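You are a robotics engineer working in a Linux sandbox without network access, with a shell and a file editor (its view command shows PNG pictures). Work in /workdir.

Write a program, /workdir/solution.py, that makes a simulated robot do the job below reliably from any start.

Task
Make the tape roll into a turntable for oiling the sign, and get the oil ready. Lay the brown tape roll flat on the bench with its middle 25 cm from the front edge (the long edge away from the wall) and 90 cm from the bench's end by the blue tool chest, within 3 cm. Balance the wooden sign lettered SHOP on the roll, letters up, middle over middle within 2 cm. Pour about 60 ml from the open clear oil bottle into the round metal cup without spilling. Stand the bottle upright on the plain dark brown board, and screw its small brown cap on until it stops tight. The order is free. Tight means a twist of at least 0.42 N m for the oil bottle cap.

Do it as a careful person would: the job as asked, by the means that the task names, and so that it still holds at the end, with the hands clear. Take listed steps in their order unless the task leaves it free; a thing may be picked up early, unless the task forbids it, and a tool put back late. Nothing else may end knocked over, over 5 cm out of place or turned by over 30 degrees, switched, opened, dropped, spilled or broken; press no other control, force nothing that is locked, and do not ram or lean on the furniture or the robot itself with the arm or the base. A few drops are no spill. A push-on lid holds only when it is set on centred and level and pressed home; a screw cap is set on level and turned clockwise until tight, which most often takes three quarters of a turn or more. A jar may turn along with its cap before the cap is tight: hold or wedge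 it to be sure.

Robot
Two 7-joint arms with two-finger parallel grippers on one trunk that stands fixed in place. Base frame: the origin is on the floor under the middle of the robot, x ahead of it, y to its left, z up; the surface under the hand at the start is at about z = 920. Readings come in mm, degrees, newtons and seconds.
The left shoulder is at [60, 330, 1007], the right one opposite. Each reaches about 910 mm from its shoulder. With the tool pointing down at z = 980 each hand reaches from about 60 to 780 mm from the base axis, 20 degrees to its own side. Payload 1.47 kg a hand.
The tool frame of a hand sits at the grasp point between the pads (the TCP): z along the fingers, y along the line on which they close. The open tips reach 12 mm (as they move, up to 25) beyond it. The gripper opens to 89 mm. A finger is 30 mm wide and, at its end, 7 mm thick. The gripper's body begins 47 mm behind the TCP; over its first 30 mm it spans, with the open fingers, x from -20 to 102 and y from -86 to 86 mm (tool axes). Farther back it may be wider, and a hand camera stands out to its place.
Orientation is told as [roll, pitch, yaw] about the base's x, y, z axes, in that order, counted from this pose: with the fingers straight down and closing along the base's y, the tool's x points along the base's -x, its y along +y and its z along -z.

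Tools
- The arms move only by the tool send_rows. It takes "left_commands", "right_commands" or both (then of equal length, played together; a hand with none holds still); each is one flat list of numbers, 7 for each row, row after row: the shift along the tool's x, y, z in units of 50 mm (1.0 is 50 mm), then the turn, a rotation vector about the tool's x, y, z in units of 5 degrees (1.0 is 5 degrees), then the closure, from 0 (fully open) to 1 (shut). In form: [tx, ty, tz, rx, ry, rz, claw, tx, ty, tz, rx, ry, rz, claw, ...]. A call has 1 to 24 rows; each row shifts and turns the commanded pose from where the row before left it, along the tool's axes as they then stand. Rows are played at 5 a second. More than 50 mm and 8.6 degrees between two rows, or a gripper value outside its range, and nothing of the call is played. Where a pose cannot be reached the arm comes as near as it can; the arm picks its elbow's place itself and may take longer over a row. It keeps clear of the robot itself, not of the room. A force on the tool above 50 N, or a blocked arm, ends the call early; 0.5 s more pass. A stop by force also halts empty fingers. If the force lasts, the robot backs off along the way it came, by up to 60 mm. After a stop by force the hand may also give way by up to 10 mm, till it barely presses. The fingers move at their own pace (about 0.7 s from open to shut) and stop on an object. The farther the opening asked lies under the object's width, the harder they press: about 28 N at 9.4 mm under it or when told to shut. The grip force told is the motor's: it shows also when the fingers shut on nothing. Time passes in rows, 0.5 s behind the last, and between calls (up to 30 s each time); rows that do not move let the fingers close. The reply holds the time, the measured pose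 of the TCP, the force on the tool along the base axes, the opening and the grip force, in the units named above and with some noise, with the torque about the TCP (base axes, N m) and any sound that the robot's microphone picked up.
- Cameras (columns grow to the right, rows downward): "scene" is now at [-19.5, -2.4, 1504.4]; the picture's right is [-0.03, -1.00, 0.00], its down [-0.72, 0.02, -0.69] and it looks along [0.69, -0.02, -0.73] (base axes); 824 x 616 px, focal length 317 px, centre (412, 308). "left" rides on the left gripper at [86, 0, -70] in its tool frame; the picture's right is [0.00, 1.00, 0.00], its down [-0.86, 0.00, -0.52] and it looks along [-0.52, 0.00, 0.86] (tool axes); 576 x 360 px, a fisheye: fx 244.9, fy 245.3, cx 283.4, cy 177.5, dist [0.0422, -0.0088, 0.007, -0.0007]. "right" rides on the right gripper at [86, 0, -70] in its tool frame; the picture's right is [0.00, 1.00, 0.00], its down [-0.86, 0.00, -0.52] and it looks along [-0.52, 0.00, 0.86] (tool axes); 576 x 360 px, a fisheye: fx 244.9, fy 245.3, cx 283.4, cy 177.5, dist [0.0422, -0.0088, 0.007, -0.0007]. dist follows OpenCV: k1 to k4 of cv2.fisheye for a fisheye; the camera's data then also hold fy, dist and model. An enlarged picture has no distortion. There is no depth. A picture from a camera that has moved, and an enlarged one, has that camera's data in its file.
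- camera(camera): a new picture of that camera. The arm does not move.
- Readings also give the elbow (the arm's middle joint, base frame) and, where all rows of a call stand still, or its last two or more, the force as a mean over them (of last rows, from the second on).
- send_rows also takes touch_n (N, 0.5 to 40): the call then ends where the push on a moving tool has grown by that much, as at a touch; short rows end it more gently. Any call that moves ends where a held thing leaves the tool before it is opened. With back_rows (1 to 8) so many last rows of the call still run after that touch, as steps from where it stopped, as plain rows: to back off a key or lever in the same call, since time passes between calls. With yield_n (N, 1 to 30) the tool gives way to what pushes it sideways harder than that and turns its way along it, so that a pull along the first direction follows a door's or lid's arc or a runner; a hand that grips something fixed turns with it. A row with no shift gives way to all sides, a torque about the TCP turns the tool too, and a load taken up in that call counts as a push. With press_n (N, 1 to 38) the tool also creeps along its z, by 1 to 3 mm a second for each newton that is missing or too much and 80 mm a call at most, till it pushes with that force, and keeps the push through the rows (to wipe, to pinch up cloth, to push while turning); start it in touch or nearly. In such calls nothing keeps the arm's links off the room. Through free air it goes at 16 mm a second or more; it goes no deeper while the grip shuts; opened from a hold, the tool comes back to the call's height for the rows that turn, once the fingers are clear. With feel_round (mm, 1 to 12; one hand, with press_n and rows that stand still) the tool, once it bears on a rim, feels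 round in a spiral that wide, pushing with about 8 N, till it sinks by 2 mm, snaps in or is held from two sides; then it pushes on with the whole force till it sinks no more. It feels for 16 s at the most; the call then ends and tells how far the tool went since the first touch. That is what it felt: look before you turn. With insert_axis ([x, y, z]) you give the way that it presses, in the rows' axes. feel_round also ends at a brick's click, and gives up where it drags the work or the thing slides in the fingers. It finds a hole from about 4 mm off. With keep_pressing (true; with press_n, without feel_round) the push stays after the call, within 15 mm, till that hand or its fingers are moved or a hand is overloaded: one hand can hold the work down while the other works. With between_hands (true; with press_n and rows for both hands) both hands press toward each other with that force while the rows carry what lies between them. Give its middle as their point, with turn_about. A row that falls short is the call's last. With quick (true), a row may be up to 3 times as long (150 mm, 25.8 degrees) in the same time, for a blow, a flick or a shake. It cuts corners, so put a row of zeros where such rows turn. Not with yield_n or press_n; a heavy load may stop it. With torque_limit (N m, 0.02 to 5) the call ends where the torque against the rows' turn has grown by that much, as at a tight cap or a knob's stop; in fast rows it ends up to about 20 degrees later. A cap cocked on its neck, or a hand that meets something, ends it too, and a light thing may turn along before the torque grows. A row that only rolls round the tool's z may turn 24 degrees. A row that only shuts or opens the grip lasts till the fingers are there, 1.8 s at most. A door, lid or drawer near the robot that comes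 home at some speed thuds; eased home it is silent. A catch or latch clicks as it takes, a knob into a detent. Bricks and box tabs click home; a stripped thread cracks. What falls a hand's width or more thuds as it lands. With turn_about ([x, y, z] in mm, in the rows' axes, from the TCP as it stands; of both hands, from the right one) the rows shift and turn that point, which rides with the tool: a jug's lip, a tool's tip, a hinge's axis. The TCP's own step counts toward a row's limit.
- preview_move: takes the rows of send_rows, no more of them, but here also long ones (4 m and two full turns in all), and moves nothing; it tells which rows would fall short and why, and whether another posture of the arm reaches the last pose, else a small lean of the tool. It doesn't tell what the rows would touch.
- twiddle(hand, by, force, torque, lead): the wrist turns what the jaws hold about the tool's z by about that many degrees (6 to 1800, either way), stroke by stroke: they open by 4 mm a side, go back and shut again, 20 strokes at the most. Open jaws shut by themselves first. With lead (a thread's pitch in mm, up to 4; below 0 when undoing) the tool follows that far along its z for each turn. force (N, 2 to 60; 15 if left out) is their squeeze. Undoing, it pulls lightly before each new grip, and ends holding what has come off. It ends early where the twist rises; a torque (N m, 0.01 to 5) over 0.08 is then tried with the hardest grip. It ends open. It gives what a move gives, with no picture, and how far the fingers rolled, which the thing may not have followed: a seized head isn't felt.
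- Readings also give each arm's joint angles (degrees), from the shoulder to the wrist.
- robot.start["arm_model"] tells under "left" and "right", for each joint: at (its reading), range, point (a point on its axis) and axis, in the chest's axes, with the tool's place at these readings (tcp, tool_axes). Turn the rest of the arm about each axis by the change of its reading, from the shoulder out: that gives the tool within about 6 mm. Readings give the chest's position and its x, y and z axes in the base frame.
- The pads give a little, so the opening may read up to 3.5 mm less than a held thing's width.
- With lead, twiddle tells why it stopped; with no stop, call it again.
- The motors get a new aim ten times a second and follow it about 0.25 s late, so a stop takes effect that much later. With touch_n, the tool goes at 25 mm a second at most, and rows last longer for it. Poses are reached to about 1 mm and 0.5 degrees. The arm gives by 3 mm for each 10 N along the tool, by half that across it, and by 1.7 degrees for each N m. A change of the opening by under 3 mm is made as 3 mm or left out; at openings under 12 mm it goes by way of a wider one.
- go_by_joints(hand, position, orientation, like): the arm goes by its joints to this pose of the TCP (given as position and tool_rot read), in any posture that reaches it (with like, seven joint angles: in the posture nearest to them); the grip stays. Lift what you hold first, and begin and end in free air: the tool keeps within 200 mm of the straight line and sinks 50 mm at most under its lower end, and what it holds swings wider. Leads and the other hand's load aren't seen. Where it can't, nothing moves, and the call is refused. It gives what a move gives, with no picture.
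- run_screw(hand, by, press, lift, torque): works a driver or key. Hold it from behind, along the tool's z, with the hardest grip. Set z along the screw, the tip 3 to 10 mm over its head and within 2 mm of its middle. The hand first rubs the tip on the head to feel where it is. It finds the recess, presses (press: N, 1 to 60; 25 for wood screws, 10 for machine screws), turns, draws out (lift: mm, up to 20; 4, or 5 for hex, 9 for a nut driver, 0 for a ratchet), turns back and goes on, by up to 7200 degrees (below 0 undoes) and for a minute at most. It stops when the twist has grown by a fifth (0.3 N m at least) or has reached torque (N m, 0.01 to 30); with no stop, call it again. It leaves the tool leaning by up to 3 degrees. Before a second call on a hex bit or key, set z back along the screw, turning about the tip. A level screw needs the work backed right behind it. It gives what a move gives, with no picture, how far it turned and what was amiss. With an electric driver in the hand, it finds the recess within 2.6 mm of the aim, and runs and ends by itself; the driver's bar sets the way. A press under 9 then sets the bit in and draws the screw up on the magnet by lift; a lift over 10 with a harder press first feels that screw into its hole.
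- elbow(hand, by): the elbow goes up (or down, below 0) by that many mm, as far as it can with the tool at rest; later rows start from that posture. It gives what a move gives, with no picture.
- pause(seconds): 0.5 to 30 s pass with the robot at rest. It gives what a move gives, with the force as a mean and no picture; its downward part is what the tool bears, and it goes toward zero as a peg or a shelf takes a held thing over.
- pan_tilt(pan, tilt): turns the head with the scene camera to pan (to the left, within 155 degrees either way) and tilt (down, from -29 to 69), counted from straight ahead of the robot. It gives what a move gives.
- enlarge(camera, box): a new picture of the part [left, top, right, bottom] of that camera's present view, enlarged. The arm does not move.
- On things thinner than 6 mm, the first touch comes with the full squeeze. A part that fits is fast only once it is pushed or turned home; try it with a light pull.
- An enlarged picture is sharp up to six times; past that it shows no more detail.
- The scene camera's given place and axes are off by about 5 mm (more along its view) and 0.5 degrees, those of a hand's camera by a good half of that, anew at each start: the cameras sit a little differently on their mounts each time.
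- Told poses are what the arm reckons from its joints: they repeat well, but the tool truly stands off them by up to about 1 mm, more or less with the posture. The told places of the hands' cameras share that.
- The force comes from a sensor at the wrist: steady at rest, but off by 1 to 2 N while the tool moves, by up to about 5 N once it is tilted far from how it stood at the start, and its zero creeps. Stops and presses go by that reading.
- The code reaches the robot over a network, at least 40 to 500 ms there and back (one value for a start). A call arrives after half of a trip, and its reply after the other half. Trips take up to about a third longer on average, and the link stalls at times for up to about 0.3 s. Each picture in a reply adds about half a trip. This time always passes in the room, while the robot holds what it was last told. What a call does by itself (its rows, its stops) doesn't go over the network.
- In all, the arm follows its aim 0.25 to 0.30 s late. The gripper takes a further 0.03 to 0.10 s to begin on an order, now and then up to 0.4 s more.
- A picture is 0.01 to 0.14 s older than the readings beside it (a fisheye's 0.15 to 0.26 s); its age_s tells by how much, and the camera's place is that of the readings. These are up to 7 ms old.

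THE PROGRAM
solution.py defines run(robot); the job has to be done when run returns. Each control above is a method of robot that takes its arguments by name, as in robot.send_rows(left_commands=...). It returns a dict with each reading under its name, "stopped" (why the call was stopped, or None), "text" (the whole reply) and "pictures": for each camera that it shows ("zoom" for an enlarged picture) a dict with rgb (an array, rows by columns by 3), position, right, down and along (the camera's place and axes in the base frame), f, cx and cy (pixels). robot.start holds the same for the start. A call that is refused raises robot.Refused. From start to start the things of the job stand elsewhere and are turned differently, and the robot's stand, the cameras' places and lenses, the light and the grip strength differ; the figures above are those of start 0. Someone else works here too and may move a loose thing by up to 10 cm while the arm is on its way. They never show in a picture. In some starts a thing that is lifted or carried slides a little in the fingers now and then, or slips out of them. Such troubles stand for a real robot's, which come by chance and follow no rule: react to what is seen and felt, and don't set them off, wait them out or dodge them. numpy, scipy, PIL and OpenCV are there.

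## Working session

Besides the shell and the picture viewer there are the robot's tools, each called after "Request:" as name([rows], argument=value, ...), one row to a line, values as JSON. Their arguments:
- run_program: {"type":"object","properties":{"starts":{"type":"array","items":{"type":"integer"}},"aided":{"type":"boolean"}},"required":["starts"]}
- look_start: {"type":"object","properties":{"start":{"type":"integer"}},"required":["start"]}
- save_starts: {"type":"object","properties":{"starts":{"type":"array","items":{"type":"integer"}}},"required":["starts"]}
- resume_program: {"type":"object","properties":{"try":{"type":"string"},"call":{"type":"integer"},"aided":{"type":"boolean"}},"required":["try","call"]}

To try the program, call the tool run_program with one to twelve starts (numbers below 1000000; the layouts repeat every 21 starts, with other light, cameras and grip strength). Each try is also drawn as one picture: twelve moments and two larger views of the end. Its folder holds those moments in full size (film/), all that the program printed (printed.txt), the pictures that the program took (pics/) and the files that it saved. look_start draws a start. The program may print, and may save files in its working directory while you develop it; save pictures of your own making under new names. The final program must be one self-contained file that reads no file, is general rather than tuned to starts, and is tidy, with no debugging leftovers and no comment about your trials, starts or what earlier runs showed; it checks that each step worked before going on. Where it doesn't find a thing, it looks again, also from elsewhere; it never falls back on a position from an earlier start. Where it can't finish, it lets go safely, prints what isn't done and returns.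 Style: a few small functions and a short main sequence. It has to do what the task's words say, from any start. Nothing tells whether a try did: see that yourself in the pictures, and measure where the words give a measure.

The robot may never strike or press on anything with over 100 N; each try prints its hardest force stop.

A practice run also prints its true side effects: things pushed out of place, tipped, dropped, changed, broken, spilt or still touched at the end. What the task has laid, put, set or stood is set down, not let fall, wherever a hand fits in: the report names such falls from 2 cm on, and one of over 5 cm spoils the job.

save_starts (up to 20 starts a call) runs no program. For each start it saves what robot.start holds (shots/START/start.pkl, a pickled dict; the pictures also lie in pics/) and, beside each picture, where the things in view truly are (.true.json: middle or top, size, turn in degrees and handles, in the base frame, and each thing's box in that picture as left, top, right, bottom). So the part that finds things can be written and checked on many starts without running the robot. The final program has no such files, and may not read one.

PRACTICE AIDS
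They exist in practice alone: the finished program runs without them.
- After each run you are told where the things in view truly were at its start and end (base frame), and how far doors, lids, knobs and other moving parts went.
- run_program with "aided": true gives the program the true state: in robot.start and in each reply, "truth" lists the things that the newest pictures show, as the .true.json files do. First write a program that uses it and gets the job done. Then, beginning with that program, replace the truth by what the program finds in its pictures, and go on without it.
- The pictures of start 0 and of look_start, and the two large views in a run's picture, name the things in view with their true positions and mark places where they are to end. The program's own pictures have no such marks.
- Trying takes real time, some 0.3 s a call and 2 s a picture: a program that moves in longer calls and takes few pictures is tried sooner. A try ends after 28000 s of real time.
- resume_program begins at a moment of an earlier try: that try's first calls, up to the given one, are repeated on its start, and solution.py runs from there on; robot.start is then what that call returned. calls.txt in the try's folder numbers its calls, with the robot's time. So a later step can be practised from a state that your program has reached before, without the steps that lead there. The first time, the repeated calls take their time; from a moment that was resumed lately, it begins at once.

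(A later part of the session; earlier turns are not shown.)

Request:
run_program(starts=[21,22,23,24,25,26,27,28,29,30,31,32])

```text
start 21: the program ran to its end; ended at 833 s after 429 calls; force stops 0; side effects: none; picture: runs/014_start21/film.png
truly, at the start (base frame, mm): tape roll middle [371.0, -196.0, 937.0], turned 95.0 degrees; bench wing top top [820.0, 130.0, 920.0], turned -90.0 degrees; engraved shop sign middle [751.0, -344.0, 929.0], turned -90.0 degrees; finishing oil bottle middle [692.0, -133.0, 1004.0], turned 15.0 degrees; oil cup middle [482.0, 329.0, 950.0], turned 3.0 degrees; walnut blank middle [675.0, 54.0, 929.0], turned 4.0 degrees; oil bottle cap middle [450.0, -60.0, 928.0], turned -90.0 degrees; sanding block middle [685.0, 255.0, 935.0], turned -18.0 degrees
truly, at the end (base frame, mm): tape roll middle [588.0, -135.0, 937.0], turned 95.0 degrees; bench wing top top [820.0, 130.0, 920.0], turned -90.0 degrees; engraved shop sign middle [593.0, -139.0, 964.0], turned -90.0 degrees; finishing oil bottle middle [679.0, 50.0, 1022.0], turned 24.0 degrees; oil cup middle [482.0, 329.0, 950.0], turned 3.0 degrees; walnut blank middle [675.0, 54.0, 929.0], turned 4.0 degrees; rubber stamp middle [650.0, 475.0, 959.0], turned -78.0 degrees; job card middle [660.0, 620.0, 920.0], turned -97.0 degrees; sponge middle [675.0, 365.0, 936.0]
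measure_bench done 
find_things done 
pour_oil done 63 ml
put_cap_on: the cap was not seen
put_cap_on: the cap was not seen
put_cap_on: the cap was not seen
put_cap_on: the bottle slid in the fingers
put_cap_on done 
tighten_cap done 
stand_on_board done 
lay_tape done 
balance_sign done 
The job is done.

start 22: the program ran to its end; ended at 409 s after 244 calls; force stops 0; side effects: none; picture: runs/014_start22/film.png
truly, at the start (base frame, mm): tape roll middle [380.0, -229.0, 937.0], turned 2.0 degrees; bench wing top top [770.0, 180.0, 920.0], turned -90.0 degrees; engraved shop sign middle [596.0, -304.0, 929.0], turned -90.0 degrees; finishing oil bottle middle [412.0, -115.0, 1004.0], turned 153.0 degrees; oil cup middle [470.0, 414.0, 950.0], turned 22.0 degrees; walnut blank middle [599.0, 80.0, 929.0], turned -68.0 degrees; oil bottle cap middle [400.0, -10.0, 928.0], turned -90.0 degrees
truly, at the end (base frame, mm): tape roll middle [534.0, -93.0, 937.0], turned 2.0 degrees; bench wing top top [770.0, 180.0, 920.0], turned -90.0 degrees; engraved shop sign middle [534.0, -91.0, 964.0], turned -70.0 degrees; finishing oil bottle middle [598.0, 80.0, 1022.0], turned -176.0 degrees; oil cup middle [470.0, 414.0, 950.0], turned 22.0 degrees; walnut blank middle [599.0, 80.0, 929.0], turned -68.0 degrees; rubber stamp middle [600.0, 525.0, 959.0], turned -78.0 degrees; sponge middle [625.0, 415.0, 936.0]; job card middle [610.0, 670.0, 920.0], turned -97.0 degrees; bench brush middle [735.0, 440.0, 959.0], turned -88.0 degrees; sanding block middle [635.0, 305.0, 935.0], turned -18.0 degrees
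measure_bench done 
find_things done 
pour_oil done 62 ml
put_cap_on done 
tighten_cap done 
stand_on_board done 
lay_tape done 
balance_sign done 
The job is done.

start 23: the program ran to its end; ended at 394 s after 259 calls; force stops 0; side effects: none; picture: runs/014_start23/film.png
truly, at the start (base frame, mm): tape roll middle [517.0, -258.0, 937.0], turned 96.0 degrees; bench wing top top [770.0, 180.0, 920.0], turned -90.0 degrees; engraved shop sign middle [630.0, -367.0, 929.0], turned -90.0 degrees; finishing oil bottle middle [318.0, 9.0, 1004.0], turned 89.0 degrees; oil cup middle [393.0, 227.0, 950.0], turned -173.0 degrees; walnut blank middle [552.0, 69.0, 929.0], turned 87.0 degrees; oil bottle cap middle [400.0, -10.0, 928.0], turned -90.0 degrees
truly, at the end (base frame, mm): tape roll middle [534.0, -87.0, 937.0], turned 97.0 degrees; bench wing top top [770.0, 180.0, 920.0], turned -90.0 degrees; engraved shop sign middle [535.0, -86.0, 964.0], turned -20.0 degrees; finishing oil bottle middle [554.0, 70.0, 1022.0], turned 128.0 degrees; oil cup middle [393.0, 227.0, 950.0], turned -173.0 degrees; walnut blank middle [552.0, 69.0, 929.0], turned 87.0 degrees; rubber stamp middle [600.0, 525.0, 959.0], turned -78.0 degrees; sponge middle [625.0, 415.0, 936.0]; job card middle [610.0, 670.0, 920.0], turned -97.0 degrees; bench brush middle [735.0, 440.0, 959.0], turned -88.0 degrees; sanding block middle [635.0, 305.0, 935.0], turned -18.0 degrees
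measure_bench done 
find_things done 
pour_oil done 63 ml
put_cap_on done 
tighten_cap done 
stand_on_board done 
lay_tape: the fingers did not close on the tape
lay_tape done 
balance_sign done 
The job is done.

start 24: the program ran to its end; ended at 423 s after 256 calls; force stops 0; side effects: none; picture: runs/014_start24/film.png
truly, at the start (base frame, mm): tape roll middle [439.0, -153.0, 937.0], turned 90.0 degrees; bench wing top top [820.0, 130.0, 920.0], turned -90.0 degrees; engraved shop sign middle [735.0, -363.0, 929.0], turned -90.0 degrees; finishing oil bottle middle [455.0, 38.0, 1004.0], turned -30.0 degrees; oil cup middle [527.0, 365.0, 950.0], turned 7.0 degrees; walnut blank middle [670.0, 115.0, 929.0], turned -84.0 degrees; oil bottle cap middle [450.0, -60.0, 928.0], turned -90.0 degrees
truly, at the end (base frame, mm): tape roll middle [589.0, -138.0, 937.0], turned 90.0 degrees; bench wing top top [820.0, 130.0, 920.0], turned -90.0 degrees; engraved shop sign middle [590.0, -130.0, 964.0], turned -90.0 degrees; finishing oil bottle middle [672.0, 115.0, 1022.0], turned -4.0 degrees; oil cup middle [527.0, 365.0, 950.0], turned 7.0 degrees; walnut blank middle [670.0, 115.0, 929.0], turned -84.0 degrees; rubber stamp middle [650.0, 475.0, 959.0], turned -78.0 degrees; job card middle [660.0, 620.0, 920.0], turned -97.0 degrees; sponge middle [675.0, 365.0, 936.0]
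measure_bench done 
find_things done 
pour_oil done 64 ml
put_cap_on done 
tighten_cap done 
stand_on_board done 
lay_tape done 
balance_sign done 
The job is done.

start 25: the program ran to its end; ended at 382 s after 227 calls; force stops 0; side effects: none; picture: runs/014_start25/film.png
truly, at the start (base frame, mm): tape roll middle [363.0, -207.0, 937.0], turned -96.0 degrees; bench wing top top [720.0, 130.0, 920.0], turned -90.0 degrees; engraved shop sign middle [579.0, -316.0, 929.0], turned -90.0 degrees; finishing oil bottle middle [301.0, 66.0, 1004.0], turned -18.0 degrees; oil cup middle [430.0, 237.0, 950.0], turned -133.0 degrees; walnut blank middle [593.0, -8.0, 929.0], turned -175.0 degrees; oil bottle cap middle [350.0, -60.0, 928.0], turned -90.0 degrees; sanding block middle [585.0, 255.0, 935.0], turned -18.0 degrees; sponge middle [575.0, 365.0, 936.0]
truly, at the end (base frame, mm): tape roll middle [487.0, -138.0, 937.0], turned -96.0 degrees; bench wing top top [720.0, 130.0, 920.0], turned -90.0 degrees; engraved shop sign middle [488.0, -133.0, 964.0], turned -50.0 degrees; finishing oil bottle middle [594.0, -9.0, 1022.0], turned 40.0 degrees; oil cup middle [430.0, 237.0, 950.0], turned -133.0 degrees; walnut blank middle [593.0, -8.0, 929.0], turned -175.0 degrees; rubber stamp middle [550.0, 475.0, 959.0], turned -78.0 degrees; job card middle [560.0, 620.0, 920.0], turned -97.0 degrees; sponge middle [575.0, 365.0, 936.0]; bench brush middle [685.0, 390.0, 959.0], turned -88.0 degrees; sanding block middle [585.0, 255.0, 935.0], turned -18.0 degrees; ink pad middle [735.0, 615.0, 928.0], turned -90.0 degrees
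measure_bench done 
find_things done 
pour_oil done 60 ml
put_cap_on done 
tighten_cap done 
stand_on_board done 
lay_tape done 
balance_sign done 
The job is done.

start 26: the program ran to its end; ended at 360 s after 226 calls; force stops 0; side effects: none; picture: runs/014_start26/film.png
truly, at the start (base frame, mm): tape roll middle [344.0, -357.0, 937.0], turned -7.0 degrees; bench wing top top [720.0, 130.0, 920.0], turned -90.0 degrees; engraved shop sign middle [442.0, -340.0, 929.0], turned -90.0 degrees; finishing oil bottle middle [312.0, 157.0, 1004.0], turned 102.0 degrees; oil cup middle [449.0, 228.0, 950.0], turned 3.0 degrees; walnut blank middle [609.0, -21.0, 929.0], turned -8.0 degrees; oil bottle cap middle [350.0, -60.0, 928.0], turned -90.0 degrees; sanding block middle [585.0, 255.0, 935.0], turned -18.0 degrees; sponge middle [575.0, 365.0, 936.0]
truly, at the end (base frame, mm): tape roll middle [485.0, -143.0, 937.0], turned -7.0 degrees; bench wing top top [720.0, 130.0, 920.0], turned -90.0 degrees; engraved shop sign middle [487.0, -140.0, 964.0], turned -70.0 degrees; finishing oil bottle middle [614.0, -25.0, 1022.0], turned 134.0 degrees; oil cup middle [449.0, 228.0, 950.0], turned 3.0 degrees; walnut blank middle [609.0, -21.0, 929.0], turned -8.0 degrees; rubber stamp middle [550.0, 475.0, 959.0], turned -78.0 degrees; job card middle [560.0, 620.0, 920.0], turned -97.0 degrees; sponge middle [575.0, 365.0, 936.0]; bench brush middle [685.0, 390.0, 959.0], turned -88.0 degrees; sanding block middle [585.0, 255.0, 935.0], turned -18.0 degrees; ink pad middle [735.0, 615.0, 928.0], turned -90.0 degrees
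measure_bench done 
find_things done 
pour_oil done 59 ml
put_cap_on done 
tighten_cap done 
stand_on_board done 
lay_tape done 
balance_sign done 
The job is done.

start 27: the program ran to its end; ended at 348 s after 247 calls; force stops 0; side effects: none; picture: runs/014_start27/film.png
truly, at the start (base frame, mm): tape roll middle [489.0, -270.0, 937.0], turned 6.0 degrees; bench wing top top [770.0, 130.0, 920.0], turned -90.0 degrees; engraved shop sign middle [714.0, -183.0, 929.0], turned -90.0 degrees; finishing oil bottle middle [437.0, 31.0, 1004.0], turned -77.0 degrees; oil cup middle [476.0, 374.0, 950.0], turned -110.0 degrees; walnut blank middle [612.0, 70.0, 929.0], turned 141.0 degrees; oil bottle cap middle [400.0, -60.0, 928.0], turned -90.0 degrees
truly, at the end (base frame, mm): tape roll middle [532.0, -142.0, 937.0], turned 6.0 degrees; bench wing top top [770.0, 130.0, 920.0], turned -90.0 degrees; engraved shop sign middle [533.0, -138.0, 964.0], turned -90.0 degrees; finishing oil bottle middle [616.0, 70.0, 1022.0], turned -43.0 degrees; oil cup middle [476.0, 374.0, 950.0], turned -110.0 degrees; walnut blank middle [612.0, 70.0, 929.0], turned 141.0 degrees; rubber stamp middle [600.0, 475.0, 959.0], turned -78.0 degrees; job card middle [610.0, 620.0, 920.0], turned -97.0 degrees; sponge middle [625.0, 365.0, 936.0]; bench brush middle [735.0, 390.0, 959.0], turned -88.0 degrees
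measure_bench done 
find_things done 
pour_oil done 61 ml
put_cap_on done 
tighten_cap done 
stand_on_board done 
lay_tape done 
balance_sign done 
The job is done.

start 28: the program ran to its end; ended at 724 s after 268 calls; force stops 0; side effects: none; picture: runs/014_start28/film.png
truly, at the start (base frame, mm): tape roll middle [482.0, -234.0, 937.0], turned 96.0 degrees; bench wing top top [720.0, 180.0, 920.0], turned -90.0 degrees; engraved shop sign middle [663.0, -159.0, 929.0], turned -90.0 degrees; finishing oil bottle middle [425.0, 121.0, 1004.0], turned 164.0 degrees; oil cup middle [376.0, 400.0, 950.0], turned 37.0 degrees; walnut blank middle [575.0, 92.0, 929.0], turned -177.0 degrees; oil bottle cap middle [350.0, -10.0, 928.0], turned -90.0 degrees; sanding block middle [585.0, 305.0, 935.0], turned -18.0 degrees; sponge middle [575.0, 415.0, 936.0]
truly, at the end (base frame, mm): tape roll middle [418.0, -298.0, 937.0], turned 98.0 degrees; bench wing top top [720.0, 180.0, 920.0], turned -90.0 degrees; engraved shop sign middle [663.0, -159.0, 929.0], turned -90.0 degrees; finishing oil bottle middle [377.0, 497.0, 1004.0], turned -143.0 degrees; oil cup middle [376.0, 400.0, 950.0], turned 37.0 degrees; walnut blank middle [575.0, 92.0, 929.0], turned -177.0 degrees; rubber stamp middle [550.0, 525.0, 959.0], turned -78.0 degrees; sponge middle [575.0, 415.0, 936.0]; job card middle [560.0, 670.0, 920.0], turned -97.0 degrees; bench brush middle [685.0, 440.0, 959.0], turned -88.0 degrees; sanding block middle [585.0, 305.0, 935.0], turned -18.0 degrees; ink pad middle [735.0, 665.0, 928.0], turned -90.0 degrees
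measure_bench done 
find_things done 
pour_oil done 58 ml
put_cap_on: the bottle slid in the fingers
put_cap_on: the fingers did not close on the bottle
put_cap_on: the fingers did not close on the bottle
put_cap_on: the fingers did not close on the bottle
put_cap_on: the fingers did not close on the bottle
lay_tape: the fingers did not close on the tape
lay_tape: there is no room for the hand at the tape
lay_tape: there is no room for the hand at the tape
lay_tape: there is no room for the hand at the tape
lay_tape: there is no room for the hand at the tape
Not done: put cap on, tighten cap, stand on board, lay tape, balance sign

start 29: the program ran to its end; ended at 434 s after 242 calls; force stops 0; side effects: none; picture: runs/014_start29/film.png
truly, at the start (base frame, mm): tape roll middle [320.0, -171.0, 937.0], turned 179.0 degrees; bench wing top top [770.0, 130.0, 920.0], turned -90.0 degrees; engraved shop sign middle [532.0, -314.0, 929.0], turned -90.0 degrees; finishing oil bottle middle [658.0, -54.0, 1004.0], turned 65.0 degrees; oil cup middle [486.0, 392.0, 950.0], turned 30.0 degrees; walnut blank middle [460.0, 158.0, 929.0], turned 129.0 degrees; oil bottle cap middle [400.0, -60.0, 928.0], turned -90.0 degrees
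truly, at the end (base frame, mm): tape roll middle [537.0, -139.0, 937.0], turned 180.0 degrees; bench wing top top [770.0, 130.0, 920.0], turned -90.0 degrees; engraved shop sign middle [536.0, -135.0, 964.0], turned -90.0 degrees; finishing oil bottle middle [453.0, 153.0, 1022.0], turned 40.0 degrees; oil cup middle [486.0, 392.0, 950.0], turned 30.0 degrees; walnut blank middle [460.0, 158.0, 929.0], turned 129.0 degrees; rubber stamp middle [600.0, 475.0, 959.0], turned -78.0 degrees; job card middle [610.0, 620.0, 920.0], turned -97.0 degrees; oil bottle cap middle [453.0, 153.0, 1102.0], turned -22.0 degrees; sponge middle [625.0, 365.0, 936.0]; bench brush middle [735.0, 390.0, 959.0], turned -88.0 degrees
measure_bench done 
find_things done 
pour_oil done 60 ml
put_cap_on done 
tighten_cap done 
stand_on_board done 
lay_tape done 
balance_sign done 
The job is done.

start 30: the program ran to its end; ended at 683 s after 381 calls; force stops 0; side effects: none; picture: runs/014_start30/film.png
truly, at the start (base frame, mm): tape roll middle [401.0, -223.0, 937.0], turned -179.0 degrees; bench wing top top [820.0, 130.0, 920.0], turned -90.0 degrees; engraved shop sign middle [734.0, -154.0, 929.0], turned -90.0 degrees; finishing oil bottle middle [550.0, 252.0, 1004.0], turned 145.0 degrees; oil cup middle [409.0, 332.0, 950.0], turned -8.0 degrees; walnut blank middle [721.0, 70.0, 929.0], turned 13.0 degrees; oil bottle cap middle [450.0, -60.0, 928.0], turned -90.0 degrees
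truly, at the end (base frame, mm): tape roll middle [587.0, -141.0, 937.0], turned -179.0 degrees; bench wing top top [820.0, 130.0, 920.0], turned -90.0 degrees; engraved shop sign middle [587.0, -138.0, 964.0], turned -90.0 degrees; finishing oil bottle middle [719.0, 72.0, 1022.0], turned 149.0 degrees; oil cup middle [409.0, 332.0, 950.0], turned -8.0 degrees; walnut blank middle [721.0, 70.0, 929.0], turned 13.0 degrees; rubber stamp middle [650.0, 475.0, 959.0], turned -78.0 degrees; job card middle [660.0, 620.0, 920.0], turned -97.0 degrees; sponge middle [675.0, 365.0, 936.0]
measure_bench done 
find_things done 
pour_oil done 60 ml
put_cap_on: the cap was not seen
put_cap_on: the cap was not seen
put_cap_on: the cap was not seen
put_cap_on done 
tighten_cap done 
stand_on_board done 
lay_tape done 
balance_sign done 
The job is done.

start 31: the program ran to its end; ended at 464 s after 279 calls; force stops 0; side effects: none; picture: runs/014_start31/film.png
truly, at the start (base frame, mm): tape roll middle [403.0, -346.0, 937.0], turned 87.0 degrees; bench wing top top [770.0, 80.0, 920.0], turned -90.0 degrees; engraved shop sign middle [696.0, -497.0, 929.0], turned -90.0 degrees; finishing oil bottle middle [401.0, -19.0, 1004.0], turned 40.0 degrees; oil cup middle [467.0, 250.0, 950.0], turned -115.0 degrees; walnut blank middle [649.0, 12.0, 929.0], turned 138.0 degrees; oil bottle cap middle [400.0, -110.0, 928.0], turned -90.0 degrees
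truly, at the end (base frame, mm): tape roll middle [529.0, -188.0, 937.0], turned 87.0 degrees; bench wing top top [770.0, 80.0, 920.0], turned -90.0 degrees; engraved shop sign middle [528.0, -188.0, 964.0], turned -91.0 degrees; finishing oil bottle middle [647.0, 11.0, 1022.0], turned 79.0 degrees; oil cup middle [467.0, 250.0, 950.0], turned -115.0 degrees; walnut blank middle [649.0, 12.0, 929.0], turned 138.0 degrees; rubber stamp middle [600.0, 425.0, 959.0], turned -78.0 degrees; job card middle [610.0, 570.0, 920.0], turned -97.0 degrees; sponge middle [625.0, 315.0, 936.0]
measure_bench done 
find_things done 
pour_oil: the bottle slid in the fingers
pour_oil done 58 ml
put_cap_on done 
tighten_cap done 
stand_on_board done 
lay_tape done 
balance_sign: the sign slipped out
freeing the right hand: the right arm was stopped: stopped in row 1 (right hand): the held thing left the tool; the commanded pose is now the measured one
balance_sign: the fingers came down on something at the sign
balance_sign done 
The job is done.

start 32: the program ran to its end; ended at 350 s after 229 calls; force stops 0; side effects: none; picture: runs/014_start32/film.png
truly, at the start (base frame, mm): tape roll middle [353.0, -252.0, 937.0], turned 173.0 degrees; bench wing top top [770.0, 180.0, 920.0], turned -90.0 degrees; engraved shop sign middle [708.0, -142.0, 929.0], turned -90.0 degrees; finishing oil bottle middle [374.0, 188.0, 1004.0], turned 46.0 degrees; oil cup middle [395.0, 363.0, 950.0], turned -120.0 degrees; walnut blank middle [674.0, 131.0, 929.0], turned -88.0 degrees; oil bottle cap middle [400.0, -10.0, 928.0], turned -90.0 degrees
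truly, at the end (base frame, mm): tape roll middle [532.0, -90.0, 937.0], turned 174.0 degrees; bench wing top top [770.0, 180.0, 920.0], turned -90.0 degrees; engraved shop sign middle [530.0, -88.0, 964.0], turned -90.0 degrees; finishing oil bottle middle [670.0, 136.0, 1022.0], turned 86.0 degrees; oil cup middle [395.0, 363.0, 950.0], turned -120.0 degrees; walnut blank middle [674.0, 131.0, 929.0], turned -88.0 degrees; rubber stamp middle [600.0, 525.0, 959.0], turned -78.0 degrees; sponge middle [625.0, 415.0, 936.0]; job card middle [610.0, 670.0, 920.0], turned -97.0 degrees; bench brush middle [735.0, 440.0, 959.0], turned -88.0 degrees; sanding block middle [635.0, 305.0, 935.0], turned -18.0 degrees
measure_bench done 
find_things done 
pour_oil done 61 ml
put_cap_on done 
tighten_cap done 
stand_on_board done 
lay_tape done 
balance_sign done 
The job is done.
```

```bash
cd /workdir; ls; ls runs | tail -20; wc -l dev/main.py; sed -n 1,330p dev/main.py
```

```text
dev
pics
runs
shots
solution.py
start0
013_start16
013_start17
013_start18
013_start4
013_start6
013_start7
013_start8
013_start9
014_start21
014_start22
014_start23
014_start24
014_start25
014_start26
014_start27
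014_start28
014_start29
014_start30
014_start31
014_start32
936 dev/main.py
"""Make the tape roll a turntable for the sign, and get the oil ready.

The left hand holds the bottle from the side; the right hand takes cap, tape and sign from above.
Lengths are in mm, angles in degrees. The place of a thing is the middle of its underside.
"""
import re
from collections import namedtuple

import cv2
import numpy as np
from scipy.ndimage import gaussian_filter1d, maximum_filter1d
from scipy.spatial.transform import Rotation
from scipy.stats import siegelslopes

BENCH, CLEAR = 920.0, 1175.0
UP = np.array([0.0, 0.0, 1.0])
DOWNWARD = np.diag([-1.0, 1.0, -1.0])
SHOULDER = {'left': np.array([60, 330, 1007]), 'right': np.array([60, -330, 1007])}
WORK_MIDDLE, WORK_HALF = np.array([540.0, -50.0, BENCH]), (310, 570)
FROM_FRONT, FROM_END = 250, 900
DOSE, CUP_ML_PER_MM, CAP_TORQUE = 60, 6.05, 0.55
OPEN, BOTTLE_TALL, SEAT, CARRY_HEIGHT, MARGIN = 89, 168, 159, 34, 12
ATTEMPTS = 5


class Trouble(Exception):
    """A step did not go as it should."""


def require(condition, complaint):
    if not condition:
        raise Trouble(complaint)


# Geometry

def unit(angle):
    angle = np.radians(angle)
    return np.stack([np.cos(angle), np.sin(angle), 0 * angle], -1)


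def polar(vector):
    return np.hypot(vector[0], vector[1]), np.degrees(np.arctan2(vector[1], vector[0]))


def apart(a, b):
    return polar(a - b)[0]


def at_height(place, z):
    return np.array([place[0], place[1], z])


def turned(vector):
    return Rotation.from_rotvec(vector, degrees=True).as_matrix()


def lean(yaw, pitch):
    """Tool axes with the fingers pointing along yaw, pitch below the level; the camera trails."""
    return turned(yaw * UP) @ turned([0, pitch - 90, 0]) @ DOWNWARD


def from_above(position, yaw):
    """Right tool axes that point down, leaning outward only as far as the arm's length demands."""
    offset = position - SHOULDER['right']
    distance, bearing = polar(offset)
    out = np.radians(np.arange(0, 45, 0.5))
    wrist = np.hypot(distance - 247 * np.sin(out) - 76 * np.cos(out),
                     offset[2] + 247 * np.cos(out) - 76 * np.sin(out))
    return turned(np.degrees(out[np.argmax(wrist < 638)]) * unit(bearing - 90)) @ lean(yaw, 90)


def hand_outline(gap):
    """Points on the fingers, links, camera and wrist, in tool axes."""
    y = gap / 2
    corners = [(15, y + 8, 15), (15, y + 14, -12), (12, y + 28, -32), (12, 0.6 * y + 59, -55), (25, 50, -50)]
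    corners += [(x, y, z) for x, y in ((55, 0), (40, 40), (0, 55)) for z in (-95, -140, -190, -240)]
    camera = [(45, 12, -55), (75, 16, -50), (102, 16, -67), (90, 16, -90)]
    half = np.array(corners + [(-x, y, z) for x, y, z in corners] + camera)
    return np.vstack([half, half * [1, -1, 1]])


# The things: outlines are distances to a shape, negative inside; tones are relative to the bench

def disc(u, v, radius):
    return np.hypot(u, v) - radius


def box(u, v, half_length, half_width):
    return np.maximum(abs(u) - half_length, abs(v) - half_width)


def letters(u, v):
    strokes = {-54: ('top', 'mid', 'foot', 'upper left', 'lower right'), -18: ('left', 'right', 'mid'),
               18: ('left', 'right', 'top', 'foot'), 54: ('left', 'top', 'mid', 'upper right')}
    bars = {'top': (0, 20, 11, 0), 'mid': (0, 0, 11, 0), 'foot': (0, -20, 11, 0), 'left': (-11, 0, 0, 20),
            'right': (11, 0, 0, 20), 'upper left': (-11, 10, 0, 10), 'upper right': (11, 10, 0, 10),
            'lower right': (11, -10, 0, 10)}
    return np.min([box(u - middle - a, v - b, w, h) for middle, names in strokes.items()
                   for a, b, w, h in map(bars.get, names)], 0) - 2.2


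def bottle(u, v, h):
    return disc(u, v, np.interp(h, (96, 149, 152), (31, 14, 17)))


# top: height of the face that is matched; turns: after how many degrees it looks the same;
# sure: the least score that counts as seen; marks: what is drawn on that face
Kind = namedtuple('Kind', 'top tall radius turns sure outline side_tone marks')
KINDS = {
    'cup': Kind(60, 68, 52, 1, 0.3, lambda u, v, h: disc(u, v, 42 + h / 6.3), (-0.1, 0, -0.03),
                [(lambda u, v: disc(u, v, 51.5), (-0.7, -0.22, -0.15))]),
    'cap': Kind(16, 16, 17, 1, 0.33, lambda u, v, h: disc(u, v, 17), (-1, 0.05, -0.05),
                [(lambda u, v: disc(u, v, 17), (-0.55, 0, -0.11))]),
    'tape': Kind(35, 35, 36, 1, 0.25, lambda u, v, h: disc(u, v, 36), (-0.7, -0.03, 0.07),
                 [(lambda u, v: disc(u, v, 35), (-0.45, -0.06, 0.07)),
                  (lambda u, v: disc(u, v, 23), (-1.25, -0.07, 0.03))]),
    'board': Kind(18, 18, 90, 180, 0.3, lambda u, v, h: box(u, v, 75, 50), (-0.75, 0.07, -0.07),
                  [(lambda u, v: box(u, v, 75, 50), (-0.7, 0.07, -0.07))]),
    'sign': Kind(18, 18, 102, 360, 0.24, lambda u, v, h: box(u, v, 95, 37.5), (-0.3, 0.08, 0.18),
                 [(lambda u, v: box(u, v, 95, 37.5), (-0.12, 0.04, 0.17)), (letters, (-0.85, 0.1, 0.1))]),
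    'bottle': Kind(153, BOTTLE_TALL, 17, 1, 0.19, bottle, (-0.3, -0.06, -0.12),
                   [(lambda u, v: abs(disc(u, v, 15.1)) - 1.9, (-0.7, 0, -0.08))]),
    'capped bottle': Kind(172, 172, 17, 1, 0.19, bottle, (-0.3, -0.06, -0.12),
                          [(lambda u, v: disc(u, v, 17), (-0.55, 0, -0.11))]),
    'left hand': Kind(0, 300, 0, 0, 0, lambda u, v, h: box(u + 160 + 1.7 * (h - 140).clip(0), v, 160, 88), None, None),
}
# Opening before the grip, height of the grasp point, and the width that the fingers then feel
GRIPS = {'cap': (55, 26, 33.5), 'tape': (OPEN, 28, 70), 'sign': (OPEN, 21, 75),
         'bottle': (OPEN, 78, 60.5), 'capped bottle': (OPEN, 78, 60.5)}
# The left hand's way to the bottle: how far behind and above its grasp
APPROACH = ((90, 215), (67, 52), (22, 12), (0, 0))
Thing = namedtuple('Thing', 'place yaw score tilt', defaults=(0, 0, np.zeros(3)))


def gaps(points, name, thing):
    """How far points lie beside a thing, and how far above it."""
    kind, offset = KINDS[name], points - thing.place
    height = offset[..., 2]
    beside = kind.outline(offset @ unit(thing.yaw), offset @ unit(thing.yaw + 90), np.minimum(height, kind.tall))
    return beside, height - kind.tall


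def room(points, things):
    """Least distance from a set of points (the last but one axis) to the things."""
    return np.min([np.maximum(*gaps(points, *item)).min(-1) for item in things.items()], 0)


def lift_over(points, things):
    """How far a set of points has to rise to pass over the things."""
    pairs = [gaps(points, *item) for item in things.items()]
    return np.max([np.where(beside < MARGIN, MARGIN - above, 0).max(-1) for beside, above in pairs], 0)


def body(name, thing, heights=(0,)):
    """Points that fill a thing at some heights over its underside."""
    points = np.vstack([grid((0, 0, height), (96, 54), 6).reshape(-1, 3) for height in heights])
    points = points[KINDS[name].outline(*points.T) < 2]
    return thing.place + points @ (turned(thing.tilt) @ turned(thing.yaw * UP)).T


# Seeing: a picture is turned into a top view, and a drawing of the thing is matched to it

def grid(centre, half, step):
    x, y = (np.arange(-(h // step), h // step + 1) * step for h in np.broadcast_to(half, 2))
    return np.stack(np.broadcast_arrays(centre[0] + x[:, None], centre[1] + y, centre[2]), -1)


def project(pic, points):
    x, y, z = ((points - pic['position']) @ pic[axis] for axis in ('right', 'down', 'along'))
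    scale = 1 / np.maximum(z, 1e-3)
    if pic.get('model') == 'fisheye':
        radius = np.hypot(x, y) + 1e-9
        angle = np.arctan2(radius, z)
        scale = angle * np.polyval([*pic['dist'][::-1], 1], angle ** 2) / radius
    return np.stack([pic['cx'] + pic['f'] * x * scale, pic['cy'] + pic.get('fy', pic['f']) * y * scale], -1)


def swung(pic, pivot, turn):
    """The picture as if its camera had been turned about a pivot."""
    matrix = turned(turn)
    axes = {axis: matrix @ pic[axis] for axis in ('right', 'down', 'along')}
    return dict(pic, position=pivot + matrix @ (pic['position'] - pivot), **axes)


def covered(pic, bodies):
    """The picture without the parts that convex bodies hide."""
    rgb = np.float32(pic['rgb'])
    for points in bodies:
        cv2.fillConvexPoly(rgb, cv2.convexHull(np.int32(project(pic, points))), (np.nan,) * 3)
    return dict(pic, rgb=rgb)


def tones(rgb):
    """Lightness, red against green, and green against blue, on a log scale."""
    return np.log(rgb + np.float32(4)) @ np.float32([[1 / 3, 1, 0], [1 / 3, -1, 1], [1 / 3, 0, -1]])


def sample(pics, points, step=0):
    """Tones at a grid of points, relative to the bench's own; NaN where no picture shows them."""
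    view = np.full(points.shape, np.nan, np.float32)
    for pic in pics:
        everything = tones(pic['rgb'][::4, ::4])
        wooden = (everything[..., 1] > 0.1) & (everything[..., 2] > 0.17)
        bench = np.median(everything[wooden], 0) if wooden.any() else np.median(everything, (0, 1))
        pixel = np.linalg.norm(points.mean((0, 1)) - pic['position']) / pic['f']
        rgb = cv2.GaussianBlur(np.float32(pic['rgb']), (0, 0), max(0.3, 0.4 * step / pixel))
        where = np.float32(project(pic, points).clip(-9, 9999))
        seen = tones(cv2.remap(rgb, where, None, cv2.INTER_LINEAR, borderValue=(np.nan,) * 3)) - bench
        view = np.where(np.isnan(view), seen, view)
    return view


def edges(view, step):
    """Edge strength and direction; the angle is doubled, so dark-to-light equals light-to-dark."""
    view = cv2.GaussianBlur(view * np.float32([1, 2, 2]), (0, 0), max(0.7, 0.6 / step))
    along_x, along_y = np.nan_to_num(np.gradient(view, step, axis=(0, 1)))
    slope = along_x + 1j * along_y
    return (slope ** 2).sum(-1) / ((abs(slope) ** 2).sum(-1) + 0.05 ** 2)


def likeness(view, tone):
    return np.nan_to_num(1 / (1 + (((view - tone) / (0.4, 0.1, 0.16)) ** 2).sum(-1) / 2))


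def correlate(image, kernel):
    return cv2.matchTemplate(np.float32(image), np.float32(kernel), cv2.TM_CCORR)


def draw(kind, yaw, cells, step, eye):
    """Masks and tones of a thing in the plane of its top, with its sides if an eye is given."""
    points = grid((0, 0, 0), (cells + 0.6) * step, step / 2)
    axes = np.stack([unit(yaw), unit(yaw + 90)], 1)
    labels = np.full(points.shape[:2], -1)
    if eye is not None:
        for height in np.linspace(0, kind.top, 16):
            lower = (points + (points - eye) * (kind.top - height) / eye[2]) @ axes
            labels[kind.outline(lower[..., 0], lower[..., 1], height) < 0] = 0
    for label, (shape, _) in enumerate(kind.marks, 1):
        labels[shape(points @ axes[:, 0], points @ axes[:, 1]) < 0] = label
    palette = [kind.side_tone] + [tone for _, tone in kind.marks]
    return [(cv2.resize(np.float32(labels == label), (2 * cells + 1,) * 2, interpolation=cv2.INTER_AREA), tone)
            for label, tone in enumerate(palette) if (labels == label).any()]


def match(kind, pics, centre, half, step, yaws, with_sides):
    """Places round a centre, with the best score and yaw of the thing's drawing at each."""
    top = centre + kind.top * UP
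    eye = pics[0]['position'] - top
    sides = kind.top * (0.1 + polar(eye)[0] / (eye[2] + kind.top)) if with_sides else 0
    cells = int((kind.radius + sides + 5) / step)
    view = sample(pics, grid(top, (np.floor_divide(half, step) + cells + 0.5) * step, step), step)
    seen, shown, scores = edges(view, step), ~np.isnan(view[..., 0]), []

    def extent(drawing):
        return np.maximum(correlate(shown, drawing), 0.6 * drawing.sum())

    for yaw in yaws:
        faces = draw(kind, yaw, cells, step, eye if with_sides else None)
        drawn = edges(sum(mask[..., None] * np.float32(tone) for mask, tone in faces), step)
        outline = (correlate(seen.real, drawn.real) + correlate(seen.imag, drawn.imag)) / extent(abs(drawn))
        colour = np.mean([correlate(likeness(view, tone), mask) / extent(mask) for mask, tone in faces], 0)
        scores.append(outline * colour)
    return grid(centre, half, step).reshape(-1, 3), np.max(scores, 0).ravel(), yaws[np.argmax(scores, 0).ravel()]


def refine(kind, pics, rough, half, spin):
    """The best fit of the whole thing near a rough pose."""
    pics = [swung(pic, rough.place, -rough.tilt) for pic in pics]
    yaws = rough.yaw + np.linspace(-spin, spin, 7 if kind.turns > 1 else 1)
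    places, scores, yaws = match(kind, pics, rough.place, half, np.clip(kind.radius / 50, 0.7, 1.5), yaws, True)
    best = scores.argmax()
    weights = (scores - scores[best] + 0.02).clip(0) * (np.linalg.norm(places - places[best], axis=1) < 4)
    place = rough.place + turned(rough.tilt) @ (np.average(places, 0, weights) - rough.place)
    return Thing(place, yaws[best], scores[best], rough.tilt)


def leanings(sign):
    """The ways a sign may rest on another thing: level, or with one edge on the bench."""
    yield sign._replace(place=at_height(sign.place, BENCH))
    yield sign._replace(place=at_height(sign.place, BENCH + KINDS['tape'].tall))
    for axis, half, angles in ((90, 95, (6, 11, 16, 21)), (0, 37.5, (14, 24, 34))):
        for angle in np.concatenate([angles, np.negative(angles)]):
            place = at_height(sign.place, BENCH + half * np.sin(np.radians(abs(angle))))
            yield sign._replace(place=place, tilt=angle * unit(sign.yaw + axis))


def find(name, pics, centre, half):
    """The thing as the pictures show it within half of the centre, or None."""
    kind = KINDS[name]
    step = np.clip(kind.radius / 25, 1.25, 2.5)
    places, scores, yaws = match(kind, pics, centre, half, step, np.arange(0, kind.turns, 6), False)
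    fits = []
    for _ in range(6 if kind.radius < 30 else 3):
        peak = scores.argmax()
        scores[np.linalg.norm(places - places[peak], axis=1) < 20] = -1
        fits.append(refine(kind, pics, Thing(places[peak], yaws[peak]), kind.radius / 5 + 3, 4.5))
    best = max(fits, key=lambda fit: fit.score)
    if name == 'sign' and 0.1 < best.score < 0.33:
        fits = [best] + [refine(kind, pics, pose, 60, 7.5) for pose in leanings(best)]
        best = max(fits, key=lambda fit: fit.score - 0.07 * fit.tilt.any())
    return best if best.score > kind.sure else None


def edge_points(pic, points):
    """In each row of a grid that leads from the floor onto the bench, the point where the bench begins."""
    view = sample([pic], points, 2)
    wooden = likeness(view * (0.3, 1, 1), (0, 0, 0))
    rise = gaussian_filter1d(np.where(np.isnan(view[..., 0]), np.nan, wooden), 2, axis=1, order=1)
    rise = np.nan_to_num(rise)
    return np.array([row[r.argmax()] for row, r in zip(points, rise) if r.max() > 0.06]).reshape(-1, 3)


def oil_level(pic, cup):
    """Height of the oil's edge on the far wall of the cup."""
    heights = np.arange(8, 52, 0.1)
    around = unit(polar(cup - pic['position'])[1] + np.linspace(-50, 50, 90))
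    wall = cup + around * (39.8 + heights[:, None, None] / 6.3) + heights[:, None, None] * UP
    rise = 10 * gaussian_filter1d(sample([pic], wall) @ (1, 0, -1), 6, axis=0, order=1)
    edge = np.nan_to_num(rise).clip(-0.05, 0.15).mean(1)
    require(edge.max() > 0.085, 'the oil in the cup cannot be seen')
    return np.average(heights, weights=(edge - 0.6 * edge.max()).clip(0) * (abs(heights - heights[edge.argmax()]) < 2))


def bottle_bands(pic, place, yaw):
    """The level edges on the bottle's near side, mm by mm from 45 under its base."""
    wall = place + 31 * unit(yaw + 180 + np.linspace(-55, 55, 24)) + np.arange(-45, 100)[:, None, None] * UP
    rise = gaussian_filter1d(sample([pic], wall) * (1, 2, 2), 1.5, axis=0, order=1)
    return np.float32(np.nan_to_num(rise).clip(-0.05, 0.05))
```

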